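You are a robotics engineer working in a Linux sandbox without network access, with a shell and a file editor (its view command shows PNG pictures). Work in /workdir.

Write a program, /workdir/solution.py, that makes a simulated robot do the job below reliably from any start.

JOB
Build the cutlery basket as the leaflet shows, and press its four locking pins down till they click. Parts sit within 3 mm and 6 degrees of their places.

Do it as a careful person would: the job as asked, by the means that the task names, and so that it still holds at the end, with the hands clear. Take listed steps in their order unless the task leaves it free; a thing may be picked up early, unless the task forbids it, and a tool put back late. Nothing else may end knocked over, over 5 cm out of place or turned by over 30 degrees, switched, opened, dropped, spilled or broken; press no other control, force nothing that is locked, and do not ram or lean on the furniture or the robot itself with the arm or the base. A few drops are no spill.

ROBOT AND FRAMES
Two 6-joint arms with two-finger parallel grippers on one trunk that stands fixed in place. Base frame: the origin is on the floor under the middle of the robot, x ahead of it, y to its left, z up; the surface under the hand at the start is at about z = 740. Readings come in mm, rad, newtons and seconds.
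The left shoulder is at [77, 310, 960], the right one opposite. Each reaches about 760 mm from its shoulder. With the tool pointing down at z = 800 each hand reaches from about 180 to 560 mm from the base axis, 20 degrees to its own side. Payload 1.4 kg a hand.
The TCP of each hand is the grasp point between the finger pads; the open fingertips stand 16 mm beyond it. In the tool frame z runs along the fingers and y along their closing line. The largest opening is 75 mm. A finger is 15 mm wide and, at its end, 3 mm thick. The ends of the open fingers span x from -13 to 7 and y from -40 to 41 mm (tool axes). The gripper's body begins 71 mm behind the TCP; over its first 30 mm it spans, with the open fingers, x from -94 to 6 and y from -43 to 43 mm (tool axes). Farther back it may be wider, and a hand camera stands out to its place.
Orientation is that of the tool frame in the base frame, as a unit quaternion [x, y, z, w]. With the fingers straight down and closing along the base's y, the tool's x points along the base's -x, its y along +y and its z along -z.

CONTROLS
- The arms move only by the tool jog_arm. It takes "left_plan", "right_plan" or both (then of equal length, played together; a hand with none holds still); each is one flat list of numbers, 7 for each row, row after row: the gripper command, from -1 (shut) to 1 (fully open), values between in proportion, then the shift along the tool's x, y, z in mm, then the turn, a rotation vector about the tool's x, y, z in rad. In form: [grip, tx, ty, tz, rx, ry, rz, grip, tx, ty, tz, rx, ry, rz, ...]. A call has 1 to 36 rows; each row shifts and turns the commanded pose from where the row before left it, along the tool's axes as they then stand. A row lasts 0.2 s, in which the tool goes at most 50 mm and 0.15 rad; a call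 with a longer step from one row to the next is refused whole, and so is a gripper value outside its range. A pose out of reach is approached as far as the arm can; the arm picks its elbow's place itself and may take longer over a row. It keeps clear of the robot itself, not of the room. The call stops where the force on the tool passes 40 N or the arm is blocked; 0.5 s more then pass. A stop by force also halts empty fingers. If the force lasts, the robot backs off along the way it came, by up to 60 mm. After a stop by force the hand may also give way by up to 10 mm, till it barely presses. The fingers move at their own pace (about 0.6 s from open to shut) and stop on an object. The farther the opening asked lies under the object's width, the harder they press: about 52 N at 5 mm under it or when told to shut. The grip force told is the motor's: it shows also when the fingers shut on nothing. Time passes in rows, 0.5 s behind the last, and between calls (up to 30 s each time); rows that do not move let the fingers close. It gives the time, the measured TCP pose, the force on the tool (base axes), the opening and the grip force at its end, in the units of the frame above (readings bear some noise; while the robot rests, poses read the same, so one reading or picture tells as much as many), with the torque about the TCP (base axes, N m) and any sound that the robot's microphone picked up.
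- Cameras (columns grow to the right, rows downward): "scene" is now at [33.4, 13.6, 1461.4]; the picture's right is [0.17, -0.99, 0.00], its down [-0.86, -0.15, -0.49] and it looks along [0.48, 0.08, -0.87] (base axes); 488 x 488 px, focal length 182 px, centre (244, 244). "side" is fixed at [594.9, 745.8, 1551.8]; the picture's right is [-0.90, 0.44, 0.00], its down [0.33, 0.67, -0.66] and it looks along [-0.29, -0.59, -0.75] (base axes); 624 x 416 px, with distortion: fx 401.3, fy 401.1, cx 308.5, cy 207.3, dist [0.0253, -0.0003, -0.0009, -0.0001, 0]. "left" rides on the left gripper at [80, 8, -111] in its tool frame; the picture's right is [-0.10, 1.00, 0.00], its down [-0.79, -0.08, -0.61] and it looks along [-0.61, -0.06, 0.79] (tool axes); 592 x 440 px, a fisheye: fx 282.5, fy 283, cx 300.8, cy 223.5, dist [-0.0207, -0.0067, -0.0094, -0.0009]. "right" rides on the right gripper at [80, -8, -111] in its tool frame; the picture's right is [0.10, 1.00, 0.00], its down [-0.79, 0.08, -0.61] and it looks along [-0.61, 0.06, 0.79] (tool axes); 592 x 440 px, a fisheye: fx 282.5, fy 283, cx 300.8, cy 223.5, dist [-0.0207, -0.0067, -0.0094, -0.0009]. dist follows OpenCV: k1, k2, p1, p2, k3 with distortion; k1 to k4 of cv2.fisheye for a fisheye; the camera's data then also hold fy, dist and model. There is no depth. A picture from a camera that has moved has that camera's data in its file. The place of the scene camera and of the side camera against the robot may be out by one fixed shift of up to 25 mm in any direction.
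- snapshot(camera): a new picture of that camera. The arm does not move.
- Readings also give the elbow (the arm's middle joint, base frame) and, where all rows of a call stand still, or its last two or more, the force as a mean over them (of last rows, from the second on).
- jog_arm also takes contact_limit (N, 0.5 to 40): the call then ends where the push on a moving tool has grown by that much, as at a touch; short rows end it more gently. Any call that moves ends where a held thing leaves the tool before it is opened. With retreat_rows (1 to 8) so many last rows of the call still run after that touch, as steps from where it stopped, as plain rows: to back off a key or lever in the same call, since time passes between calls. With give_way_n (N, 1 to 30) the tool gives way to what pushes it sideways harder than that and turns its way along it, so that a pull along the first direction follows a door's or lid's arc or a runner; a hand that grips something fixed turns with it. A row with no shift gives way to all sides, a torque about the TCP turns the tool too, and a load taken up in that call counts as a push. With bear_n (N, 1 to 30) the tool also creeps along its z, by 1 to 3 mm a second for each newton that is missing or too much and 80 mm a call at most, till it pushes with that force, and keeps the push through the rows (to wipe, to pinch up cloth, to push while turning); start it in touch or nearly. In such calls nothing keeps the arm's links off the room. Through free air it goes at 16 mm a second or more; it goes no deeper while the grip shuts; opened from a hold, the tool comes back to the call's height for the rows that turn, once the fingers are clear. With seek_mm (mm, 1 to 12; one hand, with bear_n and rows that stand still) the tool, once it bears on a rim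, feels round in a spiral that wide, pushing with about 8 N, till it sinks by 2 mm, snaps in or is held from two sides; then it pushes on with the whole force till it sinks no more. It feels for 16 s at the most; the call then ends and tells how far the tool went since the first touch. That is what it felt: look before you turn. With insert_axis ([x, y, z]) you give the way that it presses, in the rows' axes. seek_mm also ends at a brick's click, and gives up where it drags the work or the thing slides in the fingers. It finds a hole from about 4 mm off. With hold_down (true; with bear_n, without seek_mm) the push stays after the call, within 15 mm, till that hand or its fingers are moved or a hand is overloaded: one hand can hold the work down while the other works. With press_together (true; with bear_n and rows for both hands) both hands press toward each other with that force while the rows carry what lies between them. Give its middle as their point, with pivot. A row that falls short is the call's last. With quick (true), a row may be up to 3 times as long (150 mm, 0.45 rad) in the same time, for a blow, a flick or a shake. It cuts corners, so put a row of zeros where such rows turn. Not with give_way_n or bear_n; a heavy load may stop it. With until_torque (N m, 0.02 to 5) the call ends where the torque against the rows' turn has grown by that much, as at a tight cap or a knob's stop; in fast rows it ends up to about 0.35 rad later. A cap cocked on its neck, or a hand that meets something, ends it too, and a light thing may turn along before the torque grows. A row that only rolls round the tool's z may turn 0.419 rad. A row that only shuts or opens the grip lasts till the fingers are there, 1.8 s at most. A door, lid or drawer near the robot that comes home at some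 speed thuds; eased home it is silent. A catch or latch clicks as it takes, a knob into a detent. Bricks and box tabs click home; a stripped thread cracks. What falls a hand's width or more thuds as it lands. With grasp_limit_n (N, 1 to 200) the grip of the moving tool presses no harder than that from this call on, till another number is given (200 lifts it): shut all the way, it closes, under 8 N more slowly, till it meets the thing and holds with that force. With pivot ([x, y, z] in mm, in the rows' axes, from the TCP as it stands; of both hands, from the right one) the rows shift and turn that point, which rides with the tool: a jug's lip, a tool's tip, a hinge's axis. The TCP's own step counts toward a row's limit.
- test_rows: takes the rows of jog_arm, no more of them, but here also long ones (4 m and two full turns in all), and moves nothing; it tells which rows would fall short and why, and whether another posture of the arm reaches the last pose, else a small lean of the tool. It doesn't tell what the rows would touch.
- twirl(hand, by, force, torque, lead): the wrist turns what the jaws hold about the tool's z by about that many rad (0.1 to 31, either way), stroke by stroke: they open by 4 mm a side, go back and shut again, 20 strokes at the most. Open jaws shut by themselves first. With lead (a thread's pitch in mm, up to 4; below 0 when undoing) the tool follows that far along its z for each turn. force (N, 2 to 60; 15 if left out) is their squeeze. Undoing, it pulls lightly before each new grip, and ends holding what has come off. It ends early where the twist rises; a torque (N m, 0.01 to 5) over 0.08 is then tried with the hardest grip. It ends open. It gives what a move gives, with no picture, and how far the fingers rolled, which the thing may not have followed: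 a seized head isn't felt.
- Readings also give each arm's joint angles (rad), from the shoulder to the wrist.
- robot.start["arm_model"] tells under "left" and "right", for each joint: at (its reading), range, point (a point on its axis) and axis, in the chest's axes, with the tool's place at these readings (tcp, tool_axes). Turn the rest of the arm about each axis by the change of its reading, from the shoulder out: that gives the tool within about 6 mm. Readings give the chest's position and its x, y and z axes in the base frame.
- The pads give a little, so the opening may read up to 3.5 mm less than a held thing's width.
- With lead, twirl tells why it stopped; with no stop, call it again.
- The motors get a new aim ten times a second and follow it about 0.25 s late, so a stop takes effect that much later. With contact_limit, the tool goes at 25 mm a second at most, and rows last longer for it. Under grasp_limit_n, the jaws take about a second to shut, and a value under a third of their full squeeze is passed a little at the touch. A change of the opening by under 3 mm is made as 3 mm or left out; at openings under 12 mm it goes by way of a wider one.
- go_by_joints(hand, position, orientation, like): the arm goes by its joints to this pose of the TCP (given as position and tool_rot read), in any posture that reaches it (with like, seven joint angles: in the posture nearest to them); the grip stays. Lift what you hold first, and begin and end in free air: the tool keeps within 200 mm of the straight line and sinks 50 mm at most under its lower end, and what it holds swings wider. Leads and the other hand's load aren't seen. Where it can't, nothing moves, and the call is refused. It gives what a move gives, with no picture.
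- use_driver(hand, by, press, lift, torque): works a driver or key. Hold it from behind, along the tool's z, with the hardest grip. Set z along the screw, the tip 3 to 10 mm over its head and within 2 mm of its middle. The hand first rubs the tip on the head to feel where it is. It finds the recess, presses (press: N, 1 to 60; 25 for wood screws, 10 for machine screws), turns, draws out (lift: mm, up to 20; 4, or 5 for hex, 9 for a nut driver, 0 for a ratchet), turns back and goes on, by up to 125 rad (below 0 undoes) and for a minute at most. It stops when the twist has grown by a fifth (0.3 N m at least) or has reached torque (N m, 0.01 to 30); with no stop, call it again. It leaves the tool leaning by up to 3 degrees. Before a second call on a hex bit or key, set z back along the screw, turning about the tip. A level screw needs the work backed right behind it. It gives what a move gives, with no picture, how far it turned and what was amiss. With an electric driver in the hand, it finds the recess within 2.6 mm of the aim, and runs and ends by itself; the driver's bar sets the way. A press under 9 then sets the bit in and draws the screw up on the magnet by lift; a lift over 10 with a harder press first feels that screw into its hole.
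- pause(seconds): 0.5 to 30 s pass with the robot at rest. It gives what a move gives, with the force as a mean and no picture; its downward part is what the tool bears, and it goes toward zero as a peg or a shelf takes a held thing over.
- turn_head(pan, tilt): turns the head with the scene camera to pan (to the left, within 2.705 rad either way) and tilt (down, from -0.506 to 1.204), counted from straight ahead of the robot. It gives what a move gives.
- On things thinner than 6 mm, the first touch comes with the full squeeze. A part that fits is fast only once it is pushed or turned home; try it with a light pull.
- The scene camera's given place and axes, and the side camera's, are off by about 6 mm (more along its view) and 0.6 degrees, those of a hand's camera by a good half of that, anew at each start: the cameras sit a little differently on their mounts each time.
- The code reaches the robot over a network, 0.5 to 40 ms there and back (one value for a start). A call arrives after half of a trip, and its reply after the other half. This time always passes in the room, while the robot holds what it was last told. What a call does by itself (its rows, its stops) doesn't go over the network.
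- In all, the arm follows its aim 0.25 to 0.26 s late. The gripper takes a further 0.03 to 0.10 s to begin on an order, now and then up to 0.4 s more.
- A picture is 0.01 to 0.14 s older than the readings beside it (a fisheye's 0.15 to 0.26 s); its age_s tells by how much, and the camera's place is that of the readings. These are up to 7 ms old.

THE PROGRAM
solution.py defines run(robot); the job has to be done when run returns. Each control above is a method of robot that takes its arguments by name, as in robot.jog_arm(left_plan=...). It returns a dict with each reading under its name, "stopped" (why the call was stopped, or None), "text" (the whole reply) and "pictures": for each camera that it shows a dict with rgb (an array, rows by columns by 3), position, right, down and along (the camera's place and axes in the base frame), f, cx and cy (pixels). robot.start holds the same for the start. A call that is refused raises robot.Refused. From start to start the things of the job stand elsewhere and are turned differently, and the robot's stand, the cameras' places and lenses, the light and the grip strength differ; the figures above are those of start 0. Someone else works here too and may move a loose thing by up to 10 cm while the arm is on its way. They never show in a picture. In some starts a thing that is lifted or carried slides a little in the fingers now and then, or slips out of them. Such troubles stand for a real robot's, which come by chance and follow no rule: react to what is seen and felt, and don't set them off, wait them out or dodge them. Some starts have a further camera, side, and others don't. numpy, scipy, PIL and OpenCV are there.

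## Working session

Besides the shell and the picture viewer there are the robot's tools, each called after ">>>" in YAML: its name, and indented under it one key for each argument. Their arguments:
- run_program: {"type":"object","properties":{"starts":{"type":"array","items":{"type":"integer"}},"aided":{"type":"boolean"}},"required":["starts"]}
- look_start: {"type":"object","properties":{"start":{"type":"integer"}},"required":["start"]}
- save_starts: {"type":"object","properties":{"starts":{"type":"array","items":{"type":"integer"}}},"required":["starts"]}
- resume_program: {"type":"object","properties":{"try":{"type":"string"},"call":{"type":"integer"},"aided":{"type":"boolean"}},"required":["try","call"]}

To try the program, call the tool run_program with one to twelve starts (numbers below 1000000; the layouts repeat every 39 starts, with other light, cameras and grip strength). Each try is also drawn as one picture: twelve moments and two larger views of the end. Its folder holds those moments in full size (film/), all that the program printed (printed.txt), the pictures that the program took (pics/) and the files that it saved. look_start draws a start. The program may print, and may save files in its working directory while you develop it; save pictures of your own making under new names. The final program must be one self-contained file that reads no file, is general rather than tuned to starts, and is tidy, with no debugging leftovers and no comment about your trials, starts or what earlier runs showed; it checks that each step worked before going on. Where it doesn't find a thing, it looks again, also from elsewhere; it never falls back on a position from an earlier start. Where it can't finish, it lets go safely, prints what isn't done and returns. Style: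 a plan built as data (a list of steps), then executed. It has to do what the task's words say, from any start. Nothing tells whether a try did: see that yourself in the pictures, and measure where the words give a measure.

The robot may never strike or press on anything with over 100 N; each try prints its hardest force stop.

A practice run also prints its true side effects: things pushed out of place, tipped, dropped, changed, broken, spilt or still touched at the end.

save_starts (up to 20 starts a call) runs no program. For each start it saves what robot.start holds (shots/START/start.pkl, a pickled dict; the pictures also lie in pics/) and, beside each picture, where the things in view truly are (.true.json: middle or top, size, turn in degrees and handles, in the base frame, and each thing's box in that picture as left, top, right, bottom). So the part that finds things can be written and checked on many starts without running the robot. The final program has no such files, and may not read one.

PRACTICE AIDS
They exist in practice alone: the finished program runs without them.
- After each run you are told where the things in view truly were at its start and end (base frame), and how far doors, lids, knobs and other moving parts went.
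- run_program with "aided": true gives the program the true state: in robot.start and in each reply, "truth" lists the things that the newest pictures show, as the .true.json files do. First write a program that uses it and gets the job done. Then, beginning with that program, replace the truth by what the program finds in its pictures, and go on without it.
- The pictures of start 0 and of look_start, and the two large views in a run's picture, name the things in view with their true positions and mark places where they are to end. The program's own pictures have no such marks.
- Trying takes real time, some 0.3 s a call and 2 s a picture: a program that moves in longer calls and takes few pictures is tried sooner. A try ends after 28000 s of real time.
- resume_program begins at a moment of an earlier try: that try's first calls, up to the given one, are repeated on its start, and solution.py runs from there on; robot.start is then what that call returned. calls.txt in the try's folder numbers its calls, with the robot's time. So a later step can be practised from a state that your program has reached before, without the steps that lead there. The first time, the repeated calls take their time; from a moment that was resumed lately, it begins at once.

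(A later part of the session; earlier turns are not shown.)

>>> run_program:
  starts: [40,41,42,45,46,47,49,50,52,55,56,57]
  aided: true

```text
start 40: the program ran to its end; ended at 120 s after 54 calls; force stops 0; side effects: none; picture: runs/021_start40/film.png
truly, at the start (base frame, mm): cutlery basket middle [491.0, -43.0, 775.0], turned 170.0 degrees; long divider middle [453.0, 208.0, 782.0], turned -3.0 degrees; long divider middle [450.0, 163.0, 782.0], turned -3.0 degrees; short divider middle [461.0, 343.0, 782.0], turned -3.0 degrees; short divider middle [458.0, 298.0, 782.0], turned -3.0 degrees; short divider middle [455.0, 253.0, 782.0], turned -3.0 degrees; top rail middle [435.0, -340.0, 751.0], turned 0.0 degrees; corner post middle [360.0, -313.0, 784.0], turned -90.0 degrees; corner post middle [410.0, -313.0, 784.0], turned -90.0 degrees; corner post middle [460.0, -313.0, 784.0], turned -90.0 degrees; corner post middle [517.0, -261.0, 765.0], turned 45.0 degrees; locking pin middle [360.0, -369.0, 797.0], turned -90.0 degrees; locking pin middle [410.0, -369.0, 797.0], turned -90.0 degrees; locking pin middle [460.0, -369.0, 797.0], turned -90.0 degrees; locking pin middle [511.0, -367.0, 797.0], turned -90.0 degrees; rail tray middle [435.0, -340.0, 762.0], turned -90.0 degrees
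truly, at the end (base frame, mm): cutlery basket middle [408.0, -13.0, 775.0], turned -180.0 degrees; long divider middle [462.0, 208.0, 782.0], turned -3.0 degrees; long divider middle [450.0, 163.0, 782.0], turned -3.0 degrees; short divider middle [461.0, 343.0, 782.0], turned -3.0 degrees; short divider middle [458.0, 298.0, 782.0], turned -3.0 degrees; short divider middle [455.0, 253.0, 782.0], turned -3.0 degrees; top rail middle [435.0, -340.0, 751.0], turned 0.0 degrees; corner post middle [360.0, -313.0, 784.0], turned -90.0 degrees; corner post middle [410.0, -313.0, 784.0], turned -90.0 degrees; corner post middle [460.0, -313.0, 784.0], turned -90.0 degrees; corner post middle [517.0, -261.0, 765.0], turned 46.0 degrees; locking pin middle [360.0, -369.0, 797.0], turned -90.0 degrees; locking pin middle [410.0, -369.0, 797.0], turned -90.0 degrees; locking pin middle [460.0, -369.0, 797.0], turned -90.0 degrees; locking pin middle [511.0, -367.0, 797.0], turned -90.0 degrees; divider tray middle [455.0, 253.0, 752.0], turned -93.0 degrees
Setback: dropped for the test
SystemError('end')
120.3 17 164

start 41: the program ran to its end; ended at 213 s after 111 calls; force stops 0; side effects: none; picture: runs/021_start41/film.png
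truly, at the start (base frame, mm): cutlery basket middle [359.0, 27.0, 775.0], turned -168.0 degrees; long divider middle [335.0, 313.0, 782.0], turned -1.0 degrees; long divider middle [334.0, 268.0, 782.0], turned -1.0 degrees; short divider middle [337.0, 447.0, 782.0], turned -1.0 degrees; short divider middle [337.0, 402.0, 782.0], turned -1.0 degrees; short divider middle [336.0, 357.0, 782.0], turned -1.0 degrees; top rail middle [333.0, -286.0, 751.0], turned -5.0 degrees; corner post middle [261.0, -253.0, 784.0], turned -95.0 degrees; corner post middle [466.0, -147.0, 775.0], turned 107.0 degrees; corner post middle [360.0, -261.0, 784.0], turned -95.0 degrees; corner post middle [461.0, -252.0, 771.0], turned -39.0 degrees; locking pin middle [257.0, -308.0, 797.0], turned -95.0 degrees; locking pin middle [306.0, -312.0, 797.0], turned -95.0 degrees; locking pin middle [356.0, -316.0, 797.0], turned -95.0 degrees; locking pin middle [407.0, -319.0, 797.0], turned -95.0 degrees; rail tray middle [333.0, -286.0, 762.0], turned -95.0 degrees
truly, at the end (base frame, mm): cutlery basket middle [359.0, 27.0, 775.0], turned -168.0 degrees; long divider middle [365.0, -5.0, 783.0], turned 12.0 degrees; long divider middle [351.0, 59.0, 783.0], turned 12.0 degrees; short divider middle [337.0, 447.0, 782.0], turned -1.0 degrees; short divider middle [337.0, 402.0, 782.0], turned -1.0 degrees; short divider middle [481.0, 220.0, 756.0], turned -47.0 degrees; top rail middle [333.0, -286.0, 751.0], turned -5.0 degrees; corner post middle [261.0, -253.0, 784.0], turned -95.0 degrees; corner post middle [466.0, -147.0, 775.0], turned 107.0 degrees; corner post middle [360.0, -261.0, 784.0], turned -95.0 degrees; corner post middle [461.0, -252.0, 771.0], turned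 -39.0 degrees; locking pin middle [257.0, -308.0, 797.0], turned -95.0 degrees; locking pin middle [306.0, -312.0, 797.0], turned -95.0 degrees; locking pin middle [356.0, -316.0, 797.0], turned -95.0 degrees; locking pin middle [407.0, -319.0, 797.0], turned -95.0 degrees; divider tray middle [336.0, 357.0, 752.0], turned -91.0 degrees
Setback: dropped for the test
SystemError('end')
213.3 41 297

start 42: the program ran to its end; ended at 199 s after 90 calls; force stops 0; side effects: none; picture: runs/021_start42/film.png
truly, at the start (base frame, mm): cutlery basket middle [537.0, -112.0, 775.0], turned 3.0 degrees; long divider middle [475.0, 186.0, 782.0], turned 0.0 degrees; long divider middle [475.0, 141.0, 782.0], turned 0.0 degrees; short divider middle [475.0, 321.0, 782.0], turned 0.0 degrees; short divider middle [475.0, 276.0, 782.0], turned 0.0 degrees; short divider middle [475.0, 231.0, 782.0], turned 0.0 degrees; top rail middle [477.0, -397.0, 751.0], turned -5.0 degrees; corner post middle [404.0, -365.0, 784.0], turned -95.0 degrees; corner post middle [446.0, -243.0, 782.0], turned -71.0 degrees; corner post middle [504.0, -373.0, 784.0], turned -95.0 degrees; corner post middle [554.0, -377.0, 784.0], turned -95.0 degrees; locking pin middle [400.0, -420.0, 797.0], turned -95.0 degrees; locking pin middle [450.0, -424.0, 797.0], turned -95.0 degrees; locking pin middle [499.0, -428.0, 797.0], turned -95.0 degrees; locking pin middle [551.0, -430.0, 797.0], turned -95.0 degrees; divider tray middle [475.0, 231.0, 752.0], turned -90.0 degrees
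truly, at the end (base frame, mm): cutlery basket middle [406.0, -66.0, 775.0], turned 90.0 degrees; long divider middle [440.0, -66.0, 783.0], turned -90.0 degrees; long divider middle [393.0, 5.0, 819.0], turned -63.0 degrees; short divider middle [475.0, 321.0, 782.0], turned 0.0 degrees; short divider middle [475.0, 276.0, 782.0], turned 0.0 degrees; short divider middle [475.0, 231.0, 782.0], turned 0.0 degrees; top rail middle [477.0, -397.0, 751.0], turned -5.0 degrees; corner post middle [404.0, -365.0, 784.0], turned -95.0 degrees; corner post middle [479.0, -249.0, 751.0], turned -94.0 degrees; corner post middle [504.0, -373.0, 784.0], turned -95.0 degrees; corner post middle [554.0, -377.0, 784.0], turned -95.0 degrees; locking pin middle [400.0, -420.0, 797.0], turned -95.0 degrees; locking pin middle [450.0, -424.0, 797.0], turned -95.0 degrees; locking pin middle [499.0, -428.0, 797.0], turned -95.0 degrees; locking pin middle [551.0, -430.0, 797.0], turned -95.0 degrees; rail tray middle [477.0, -397.0, 762.0], turned -95.0 degrees
Setback: dropped for the test
SystemError('end')
198.5 31 274

start 45: the program ran to its end; ended at 128 s after 56 calls; force stops 0; side effects: none; picture: runs/021_start45/film.png
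truly, at the start (base frame, mm): cutlery basket middle [466.0, -46.0, 775.0], turned 4.0 degrees; long divider middle [443.0, 230.0, 782.0], turned -4.0 degrees; long divider middle [440.0, 185.0, 782.0], turned -4.0 degrees; short divider middle [453.0, 364.0, 782.0], turned -4.0 degrees; short divider middle [450.0, 319.0, 782.0], turned -4.0 degrees; short divider middle [446.0, 275.0, 782.0], turned -4.0 degrees; top rail middle [440.0, -358.0, 751.0], turned -1.0 degrees; corner post middle [365.0, -329.0, 784.0], turned -91.0 degrees; corner post middle [550.0, -196.0, 775.0], turned 74.0 degrees; corner post middle [643.0, -243.0, 766.0], turned 104.0 degrees; corner post middle [273.0, -248.0, 786.0], turned -111.0 degrees; locking pin middle [365.0, -385.0, 797.0], turned -91.0 degrees; locking pin middle [415.0, -386.0, 797.0], turned -91.0 degrees; locking pin middle [464.0, -387.0, 797.0], turned -91.0 degrees; locking pin middle [516.0, -386.0, 797.0], turned -91.0 degrees; rail tray middle [440.0, -358.0, 762.0], turned -91.0 degrees
truly, at the end (base frame, mm): cutlery basket middle [360.0, -17.0, 775.0], turned 90.0 degrees; long divider middle [444.0, 230.0, 782.0], turned -4.0 degrees; long divider middle [440.0, 185.0, 782.0], turned -4.0 degrees; short divider middle [453.0, 364.0, 782.0], turned -4.0 degrees; short divider middle [450.0, 319.0, 782.0], turned -4.0 degrees; short divider middle [446.0, 275.0, 782.0], turned -4.0 degrees; top rail middle [440.0, -358.0, 751.0], turned -1.0 degrees; corner post middle [365.0, -329.0, 784.0], turned -91.0 degrees; corner post middle [550.0, -196.0, 775.0], turned 74.0 degrees; corner post middle [643.0, -243.0, 766.0], turned 104.0 degrees; corner post middle [273.0, -248.0, 786.0], turned -111.0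 degrees; locking pin middle [365.0, -385.0, 797.0], turned -91.0 degrees; locking pin middle [415.0, -386.0, 797.0], turned -91.0 degrees; locking pin middle [464.0, -387.0, 797.0], turned -91.0 degrees; locking pin middle [516.0, -386.0, 797.0], turned -91.0 degrees; divider tray middle [446.0, 275.0, 752.0], turned -94.0 degrees
Setback: the left arm was stopped in row 6 (left hand): the held thing left the tool; the commanded pose is now the measured one
SystemError('end')
128.0 19 177

start 46: the program ran to its end; ended at 362 s after 181 calls; force stops 0; side effects: none; picture: runs/021_start46/film.png
truly, at the start (base frame, mm): cutlery basket middle [509.0, 66.0, 775.0], turned -88.0 degrees; long divider middle [467.0, 340.0, 782.0], turned -3.0 degrees; long divider middle [465.0, 295.0, 782.0], turned -3.0 degrees; short divider middle [473.0, 474.0, 782.0], turned -3.0 degrees; short divider middle [471.0, 429.0, 782.0], turned -3.0 degrees; short divider middle [469.0, 385.0, 782.0], turned -3.0 degrees; top rail middle [490.0, -290.0, 751.0], turned -4.0 degrees; corner post middle [417.0, -257.0, 784.0], turned -94.0 degrees; corner post middle [518.0, -212.0, 765.0], turned 5.0 degrees; corner post middle [580.0, -125.0, 751.0], turned 176.0 degrees; corner post middle [566.0, -268.0, 784.0], turned -94.0 degrees; locking pin middle [413.0, -313.0, 797.0], turned -94.0 degrees; locking pin middle [463.0, -316.0, 797.0], turned -94.0 degrees; locking pin middle [513.0, -320.0, 797.0], turned -94.0 degrees; locking pin middle [564.0, -322.0, 797.0], turned -94.0 degrees; divider tray middle [469.0, 385.0, 752.0], turned -93.0 degrees
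truly, at the end (base frame, mm): cutlery basket middle [396.0, 23.0, 775.0], turned -90.0 degrees; long divider middle [363.0, 23.0, 783.0], turned -90.0 degrees; long divider middle [429.0, 23.0, 783.0], turned -90.0 degrees; short divider middle [515.0, 202.0, 742.0], turned -6.0 degrees; short divider middle [395.0, 23.0, 783.0], turned 0.0 degrees; short divider middle [396.0, 90.0, 783.0], turned 0.0 degrees; top rail middle [490.0, -290.0, 751.0], turned -4.0 degrees; corner post middle [417.0, -257.0, 784.0], turned -94.0 degrees; corner post middle [518.0, -212.0, 765.0], turned 5.0 degrees; corner post middle [580.0, -125.0, 751.0], turned 176.0 degrees; corner post middle [566.0, -268.0, 784.0], turned -94.0 degrees; locking pin middle [413.0, -313.0, 797.0], turned -94.0 degrees; locking pin middle [463.0, -316.0, 797.0], turned -94.0 degrees; locking pin middle [513.0, -320.0, 797.0], turned -94.0 degrees; locking pin middle [564.0, -322.0, 797.0], turned -94.0 degrees; divider tray middle [469.0, 385.0, 752.0], turned -93.0 degrees
Setback: dropped for the test
SystemError('end')
362.0 64 489

start 47: the program ran to its end; ended at 101 s after 39 calls; force stops 0; side effects: none; picture: runs/021_start47/film.png
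truly, at the start (base frame, mm): cutlery basket middle [351.0, 47.0, 775.0], turned 77.0 degrees; long divider middle [381.0, 366.0, 782.0], turned -6.0 degrees; long divider middle [376.0, 321.0, 782.0], turned -6.0 degrees; short divider middle [394.0, 500.0, 782.0], turned -6.0 degrees; short divider middle [390.0, 455.0, 782.0], turned -6.0 degrees; short divider middle [385.0, 411.0, 782.0], turned -6.0 degrees; top rail middle [377.0, -273.0, 751.0], turned -2.0 degrees; corner post middle [303.0, -244.0, 784.0], turned -92.0 degrees; corner post middle [477.0, -217.0, 759.0], turned -58.0 degrees; corner post middle [403.0, -247.0, 784.0], turned -92.0 degrees; corner post middle [453.0, -248.0, 784.0], turned -92.0 degrees; locking pin middle [302.0, -299.0, 797.0], turned -92.0 degrees; locking pin middle [351.0, -301.0, 797.0], turned -92.0 degrees; locking pin middle [401.0, -302.0, 797.0], turned -92.0 degrees; locking pin middle [453.0, -302.0, 797.0], turned -92.0 degrees; rail tray middle [377.0, -273.0, 762.0], turned -92.0 degrees
truly, at the end (base frame, mm): cutlery basket middle [351.0, 47.0, 775.0], turned 77.0 degrees; long divider middle [381.0, 366.0, 782.0], turned -6.0 degrees; long divider middle [409.0, 129.0, 848.0], turned -73.0 degrees; short divider middle [394.0, 500.0, 782.0], turned -6.0 degrees; short divider middle [390.0, 455.0, 782.0], turned -6.0 degrees; short divider middle [385.0, 411.0, 782.0], turned -6.0 degrees; top rail middle [377.0, -273.0, 751.0], turned -2.0 degrees; corner post middle [303.0, -244.0, 784.0], turned -92.0 degrees; corner post middle [477.0, -217.0, 759.0], turned -58.0 degrees; corner post middle [403.0, -247.0, 784.0], turned -92.0 degrees; corner post middle [453.0, -248.0, 784.0], turned -92.0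 degrees; locking pin middle [302.0, -299.0, 797.0], turned -92.0 degrees; locking pin middle [351.0, -301.0, 797.0], turned -92.0 degrees; locking pin middle [401.0, -302.0, 797.0], turned -92.0 degrees; locking pin middle [453.0, -302.0, 797.0], turned -92.0 degrees; divider tray middle [385.0, 411.0, 752.0], turned -96.0 degrees
Setback: dropped for the test
SystemError('end')
101.1 13 147

start 49: the program ran to its end; ended at 187 s after 83 calls; force stops 0; side effects: none; picture: runs/021_start49/film.png
truly, at the start (base frame, mm): cutlery basket middle [472.0, -76.0, 775.0], turned -90.0 degrees; long divider middle [503.0, 208.0, 782.0], turned 7.0 degrees; long divider middle [509.0, 163.0, 782.0], turned 7.0 degrees; short divider middle [486.0, 342.0, 782.0], turned 7.0 degrees; short divider middle [491.0, 297.0, 782.0], turned 7.0 degrees; short divider middle [497.0, 252.0, 782.0], turned 7.0 degrees; top rail middle [472.0, -399.0, 751.0], turned 2.0 degrees; corner post middle [396.0, -375.0, 784.0], turned -88.0 degrees; corner post middle [505.0, -248.0, 775.0], turned -110.0 degrees; corner post middle [656.0, -403.0, 775.0], turned -155.0 degrees; corner post middle [368.0, -328.0, 764.0], turned 49.0 degrees; locking pin middle [399.0, -430.0, 797.0], turned -88.0 degrees; locking pin middle [449.0, -429.0, 797.0], turned -88.0 degrees; locking pin middle [498.0, -427.0, 797.0], turned -88.0 degrees; locking pin middle [550.0, -424.0, 797.0], turned -88.0 degrees; divider tray middle [497.0, 252.0, 752.0], turned -83.0 degrees
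truly, at the end (base frame, mm): cutlery basket middle [393.0, -61.0, 775.0], turned -90.0 degrees; long divider middle [426.0, -62.0, 783.0], turned -90.0 degrees; long divider middle [450.0, 24.0, 820.0], turned -37.0 degrees; short divider middle [486.0, 342.0, 782.0], turned 7.0 degrees; short divider middle [491.0, 297.0, 782.0], turned 7.0 degrees; short divider middle [497.0, 252.0, 782.0], turned 7.0 degrees; top rail middle [472.0, -399.0, 751.0], turned 2.0 degrees; corner post middle [396.0, -375.0, 784.0], turned -88.0 degrees; corner post middle [505.0, -248.0, 775.0], turned -110.0 degrees; corner post middle [656.0, -403.0, 775.0], turned -155.0 degrees; corner post middle [368.0, -328.0, 764.0], turned 49.0 degrees; locking pin middle [399.0, -430.0, 797.0], turned -88.0 degrees; locking pin middle [449.0, -429.0, 797.0], turned -88.0 degrees; locking pin middle [498.0, -427.0, 797.0], turned -88.0 degrees; locking pin middle [550.0, -424.0, 797.0], turned -88.0 degrees; rail tray middle [472.0, -399.0, 762.0], turned -88.0 degrees
Setback: dropped for the test
SystemError('end')
186.6 28 257

start 50: the program ran to its end; ended at 370 s after 175 calls; force stops 0; side effects: none; picture: runs/021_start50/film.png
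truly, at the start (base frame, mm): cutlery basket middle [532.0, 37.0, 775.0], turned -75.0 degrees; long divider middle [542.0, 310.0, 782.0], turned 1.0 degrees; long divider middle [542.0, 265.0, 782.0], turned 1.0 degrees; short divider middle [541.0, 445.0, 782.0], turned 1.0 degrees; short divider middle [541.0, 400.0, 782.0], turned 1.0 degrees; short divider middle [542.0, 355.0, 782.0], turned 1.0 degrees; top rail middle [518.0, -285.0, 751.0], turned 0.0 degrees; corner post middle [443.0, -259.0, 784.0], turned -90.0 degrees; corner post middle [493.0, -258.0, 784.0], turned -90.0 degrees; corner post middle [463.0, -206.0, 765.0], turned 170.0 degrees; corner post middle [593.0, -258.0, 784.0], turned -90.0 degrees; locking pin middle [444.0, -314.0, 797.0], turned -90.0 degrees; locking pin middle [494.0, -314.0, 797.0], turned -90.0 degrees; locking pin middle [543.0, -314.0, 797.0], turned -90.0 degrees; locking pin middle [595.0, -312.0, 797.0], turned -90.0 degrees; divider tray middle [542.0, 355.0, 752.0], turned -89.0 degrees
truly, at the end (base frame, mm): cutlery basket middle [454.0, 39.0, 775.0], turned -90.0 degrees; long divider middle [487.0, 39.0, 783.0], turned -90.0 degrees; long divider middle [421.0, 39.0, 783.0], turned -90.0 degrees; short divider middle [541.0, 447.0, 782.0], turned 1.0 degrees; short divider middle [540.0, 422.0, 789.0], turned 1.0 degrees; short divider middle [454.0, 106.0, 783.0], turned 0.0 degrees; top rail middle [518.0, -285.0, 751.0], turned 0.0 degrees; corner post middle [443.0, -259.0, 784.0], turned -90.0 degrees; corner post middle [493.0, -258.0, 784.0], turned -90.0 degrees; corner post middle [463.0, -206.0, 765.0], turned 170.0 degrees; corner post middle [593.0, -258.0, 784.0], turned -90.0 degrees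; locking pin middle [444.0, -314.0, 797.0], turned -90.0 degrees; locking pin middle [494.0, -314.0, 797.0], turned -90.0 degrees; locking pin middle [543.0, -314.0, 797.0], turned -90.0 degrees; locking pin middle [595.0, -312.0, 797.0], turned -90.0 degrees; divider tray middle [542.0, 355.0, 752.0], turned -89.0 degrees
Setback: the basket isn't where it was
Setback: dropped for the test
SystemError('end')
369.9 61 458

start 52: the program ran to its end; ended at 134 s after 69 calls; force stops 0; side effects: none; picture: runs/021_start52/film.png
truly, at the start (base frame, mm): cutlery basket middle [378.0, 70.0, 775.0], turned 176.0 degrees; long divider middle [321.0, 325.0, 782.0], turned -2.0 degrees; long divider middle [320.0, 280.0, 782.0], turned -2.0 degrees; short divider middle [326.0, 460.0, 782.0], turned -2.0 degrees; short divider middle [324.0, 415.0, 782.0], turned -2.0 degrees; short divider middle [323.0, 370.0, 782.0], turned -2.0 degrees; top rail middle [335.0, -240.0, 751.0], turned 0.0 degrees; corner post middle [260.0, -213.0, 784.0], turned -90.0 degrees; corner post middle [310.0, -213.0, 784.0], turned -90.0 degrees; corner post middle [353.0, -96.0, 775.0], turned -148.0 degrees; corner post middle [420.0, -72.0, 751.0], turned -149.0 degrees; locking pin middle [261.0, -269.0, 797.0], turned -90.0 degrees; locking pin middle [310.0, -269.0, 797.0], turned -90.0 degrees; locking pin middle [360.0, -269.0, 797.0], turned -90.0 degrees; locking pin middle [411.0, -267.0, 797.0], turned -90.0 degrees; rail tray middle [335.0, -240.0, 762.0], turned -90.0 degrees
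truly, at the end (base frame, mm): cutlery basket middle [377.0, 62.0, 775.0], turned 175.0 degrees; long divider middle [379.0, 95.0, 783.0], turned -5.0 degrees; long divider middle [322.0, 215.0, 782.0], turned -5.0 degrees; short divider middle [337.0, 394.0, 782.0], turned -5.0 degrees; short divider middle [333.0, 349.0, 782.0], turned -5.0 degrees; short divider middle [330.0, 305.0, 782.0], turned -5.0 degrees; top rail middle [335.0, -240.0, 751.0], turned 0.0 degrees; corner post middle [260.0, -213.0, 784.0], turned -90.0 degrees; corner post middle [310.0, -213.0, 784.0], turned -90.0 degrees; corner post middle [353.0, -96.0, 775.0], turned -148.0 degrees; corner post middle [420.0, -75.0, 751.0], turned -137.0 degrees; locking pin middle [261.0, -269.0, 797.0], turned -90.0 degrees; locking pin middle [310.0, -269.0, 797.0], turned -90.0 degrees; locking pin middle [360.0, -269.0, 797.0], turned -90.0 degrees; locking pin middle [411.0, -267.0, 797.0], turned -90.0 degrees; divider tray middle [330.0, 306.0, 752.0], turned -95.0 degrees
Setback: the long divider isn't where it was
SystemError('end')
134.4 26 202

start 55: the program ran to its end; ended at 128 s after 54 calls; force stops 0; side effects: none; picture: runs/021_start55/film.png
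truly, at the start (base frame, mm): cutlery basket middle [484.0, -115.0, 775.0], turned 157.0 degrees; long divider middle [509.0, 165.0, 782.0], turned 1.0 degrees; long divider middle [510.0, 120.0, 782.0], turned 1.0 degrees; short divider middle [506.0, 300.0, 782.0], turned 1.0 degrees; short divider middle [507.0, 255.0, 782.0], turned 1.0 degrees; short divider middle [508.0, 210.0, 782.0], turned 1.0 degrees; top rail middle [494.0, -476.0, 751.0], turned 3.0 degrees; corner post middle [418.0, -453.0, 784.0], turned -87.0 degrees; corner post middle [421.0, -308.0, 751.0], turned -3.0 degrees; corner post middle [461.0, -298.0, 775.0], turned -92.0 degrees; corner post middle [568.0, -446.0, 784.0], turned -87.0 degrees; locking pin middle [421.0, -508.0, 797.0], turned -87.0 degrees; locking pin middle [471.0, -506.0, 797.0], turned -87.0 degrees; locking pin middle [520.0, -504.0, 797.0], turned -87.0 degrees; locking pin middle [572.0, -500.0, 797.0], turned -87.0 degrees; divider tray middle [508.0, 210.0, 752.0], turned -89.0 degrees
truly, at the end (base frame, mm): cutlery basket middle [426.0, -86.0, 775.0], turned -90.0 degrees; long divider middle [564.0, 145.0, 786.0], turned 1.0 degrees; long divider middle [510.0, 120.0, 782.0], turned 1.0 degrees; short divider middle [506.0, 300.0, 782.0], turned 1.0 degrees; short divider middle [507.0, 255.0, 782.0], turned 1.0 degrees; short divider middle [508.0, 210.0, 782.0], turned 1.0 degrees; top rail middle [494.0, -476.0, 751.0], turned 3.0 degrees; corner post middle [418.0, -453.0, 784.0], turned -87.0 degrees; corner post middle [421.0, -308.0, 751.0], turned -3.0 degrees; corner post middle [461.0, -298.0, 775.0], turned -92.0 degrees; corner post middle [568.0, -446.0, 784.0], turned -87.0 degrees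; locking pin middle [421.0, -508.0, 797.0], turned -87.0 degrees; locking pin middle [471.0, -506.0, 797.0], turned -87.0 degrees; locking pin middle [520.0, -504.0, 797.0], turned -87.0 degrees; locking pin middle [572.0, -500.0, 797.0], turned -87.0 degrees; divider tray middle [508.0, 210.0, 752.0], turned -89.0 degrees
Setback: dropped for the test
SystemError('end')
127.9 17 177

start 56: the program ran to its end; ended at 354 s after 178 calls; force stops 0; side effects: none; picture: runs/021_start56/film.png
truly, at the start (base frame, mm): cutlery basket middle [405.0, -125.0, 775.0], turned -90.0 degrees; long divider middle [373.0, 124.0, 782.0], turned 1.0 degrees; long divider middle [373.0, 79.0, 782.0], turned 1.0 degrees; short divider middle [371.0, 259.0, 782.0], turned 1.0 degrees; short divider middle [372.0, 214.0, 782.0], turned 1.0 degrees; short divider middle [372.0, 169.0, 782.0], turned 1.0 degrees; top rail middle [381.0, -446.0, 751.0], turned 4.0 degrees; corner post middle [305.0, -425.0, 784.0], turned -86.0 degrees; corner post middle [354.0, -421.0, 784.0], turned -86.0 degrees; corner post middle [501.0, -284.0, 782.0], turned 48.0 degrees; corner post middle [454.0, -413.0, 784.0], turned -86.0 degrees; locking pin middle [309.0, -480.0, 797.0], turned -86.0 degrees; locking pin middle [359.0, -476.0, 797.0], turned -86.0 degrees; locking pin middle [409.0, -473.0, 797.0], turned -86.0 degrees; locking pin middle [460.0, -467.0, 797.0], turned -86.0 degrees; rail tray middle [381.0, -446.0, 762.0], turned -86.0 degrees
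truly, at the end (base frame, mm): cutlery basket middle [367.0, -89.0, 775.0], turned 179.0 degrees; long divider middle [368.0, -122.0, 783.0], turned -1.0 degrees; long divider middle [369.0, -55.0, 783.0], turned -1.0 degrees; short divider middle [371.0, 259.0, 782.0], turned 1.0 degrees; short divider middle [372.0, 214.0, 782.0], turned 1.0 degrees; short divider middle [449.0, -101.0, 823.0], turned -71.0 degrees; top rail middle [381.0, -446.0, 751.0], turned 4.0 degrees; corner post middle [305.0, -425.0, 784.0], turned -86.0 degrees; corner post middle [354.0, -421.0, 784.0], turned -86.0 degrees; corner post middle [472.0, -287.0, 751.0], turned 83.0 degrees; corner post middle [454.0, -413.0, 784.0], turned -86.0 degrees; locking pin middle [309.0, -480.0, 797.0], turned -86.0 degrees; locking pin middle [359.0, -476.0, 797.0], turned -86.0 degrees; locking pin middle [409.0, -473.0, 797.0], turned -86.0 degrees; locking pin middle [460.0, -467.0, 797.0], turned -86.0 degrees; rail tray middle [381.0, -446.0, 762.0], turned -86.0 degrees
Setback: the right arm was stopped in row 7 (right hand): the held thing left the tool; the commanded pose is now the measured one
Setback: the basket isn't where it was
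Setback: dropped for the test
SystemError('end')
354.4 66 490

start 57: the program ran to its end; ended at 132 s after 54 calls; force stops 0; side effects: none; picture: runs/021_start57/film.png
truly, at the start (base frame, mm): cutlery basket middle [565.0, -124.0, 775.0], turned 87.0 degrees; long divider middle [494.0, 165.0, 782.0], turned 3.0 degrees; long divider middle [496.0, 120.0, 782.0], turned 3.0 degrees; short divider middle [487.0, 300.0, 782.0], turned 3.0 degrees; short divider middle [489.0, 255.0, 782.0], turned 3.0 degrees; short divider middle [492.0, 210.0, 782.0], turned 3.0 degrees; top rail middle [491.0, -468.0, 751.0], turned 9.0 degrees; corner post middle [413.0, -453.0, 784.0], turned -81.0 degrees; corner post middle [687.0, -395.0, 759.0], turned -149.0 degrees; corner post middle [676.0, -319.0, 751.0], turned -66.0 degrees; corner post middle [561.0, -430.0, 784.0], turned -81.0 degrees; locking pin middle [422.0, -508.0, 797.0], turned -81.0 degrees; locking pin middle [471.0, -500.0, 797.0], turned -81.0 degrees; locking pin middle [520.0, -492.0, 797.0], turned -81.0 degrees; locking pin middle [571.0, -483.0, 797.0], turned -81.0 degrees; divider tray middle [492.0, 210.0, 752.0], turned -87.0 degrees
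truly, at the end (base frame, mm): cutlery basket middle [405.0, -94.0, 775.0], turned 90.0 degrees; long divider middle [525.0, 154.0, 782.0], turned 3.0 degrees; long divider middle [496.0, 120.0, 782.0], turned 3.0 degrees; short divider middle [487.0, 300.0, 782.0], turned 3.0 degrees; short divider middle [489.0, 255.0, 782.0], turned 3.0 degrees; short divider middle [492.0, 210.0, 782.0], turned 3.0 degrees; top rail middle [491.0, -468.0, 751.0], turned 9.0 degrees; corner post middle [413.0, -453.0, 784.0], turned -81.0 degrees; corner post middle [687.0, -395.0, 759.0], turned -149.0 degrees; corner post middle [676.0, -319.0, 751.0], turned -66.0 degrees; corner post middle [561.0, -430.0, 784.0], turned -81.0 degrees; locking pin middle [422.0, -508.0, 797.0], turned -81.0 degrees; locking pin middle [471.0, -500.0, 797.0], turned -81.0 degrees; locking pin middle [520.0, -492.0, 797.0], turned -81.0 degrees; locking pin middle [571.0, -483.0, 797.0], turned -81.0 degrees; divider tray middle [492.0, 210.0, 752.0], turned -87.0 degrees
Setback: dropped for the test
SystemError('end')
131.6 17 187
```

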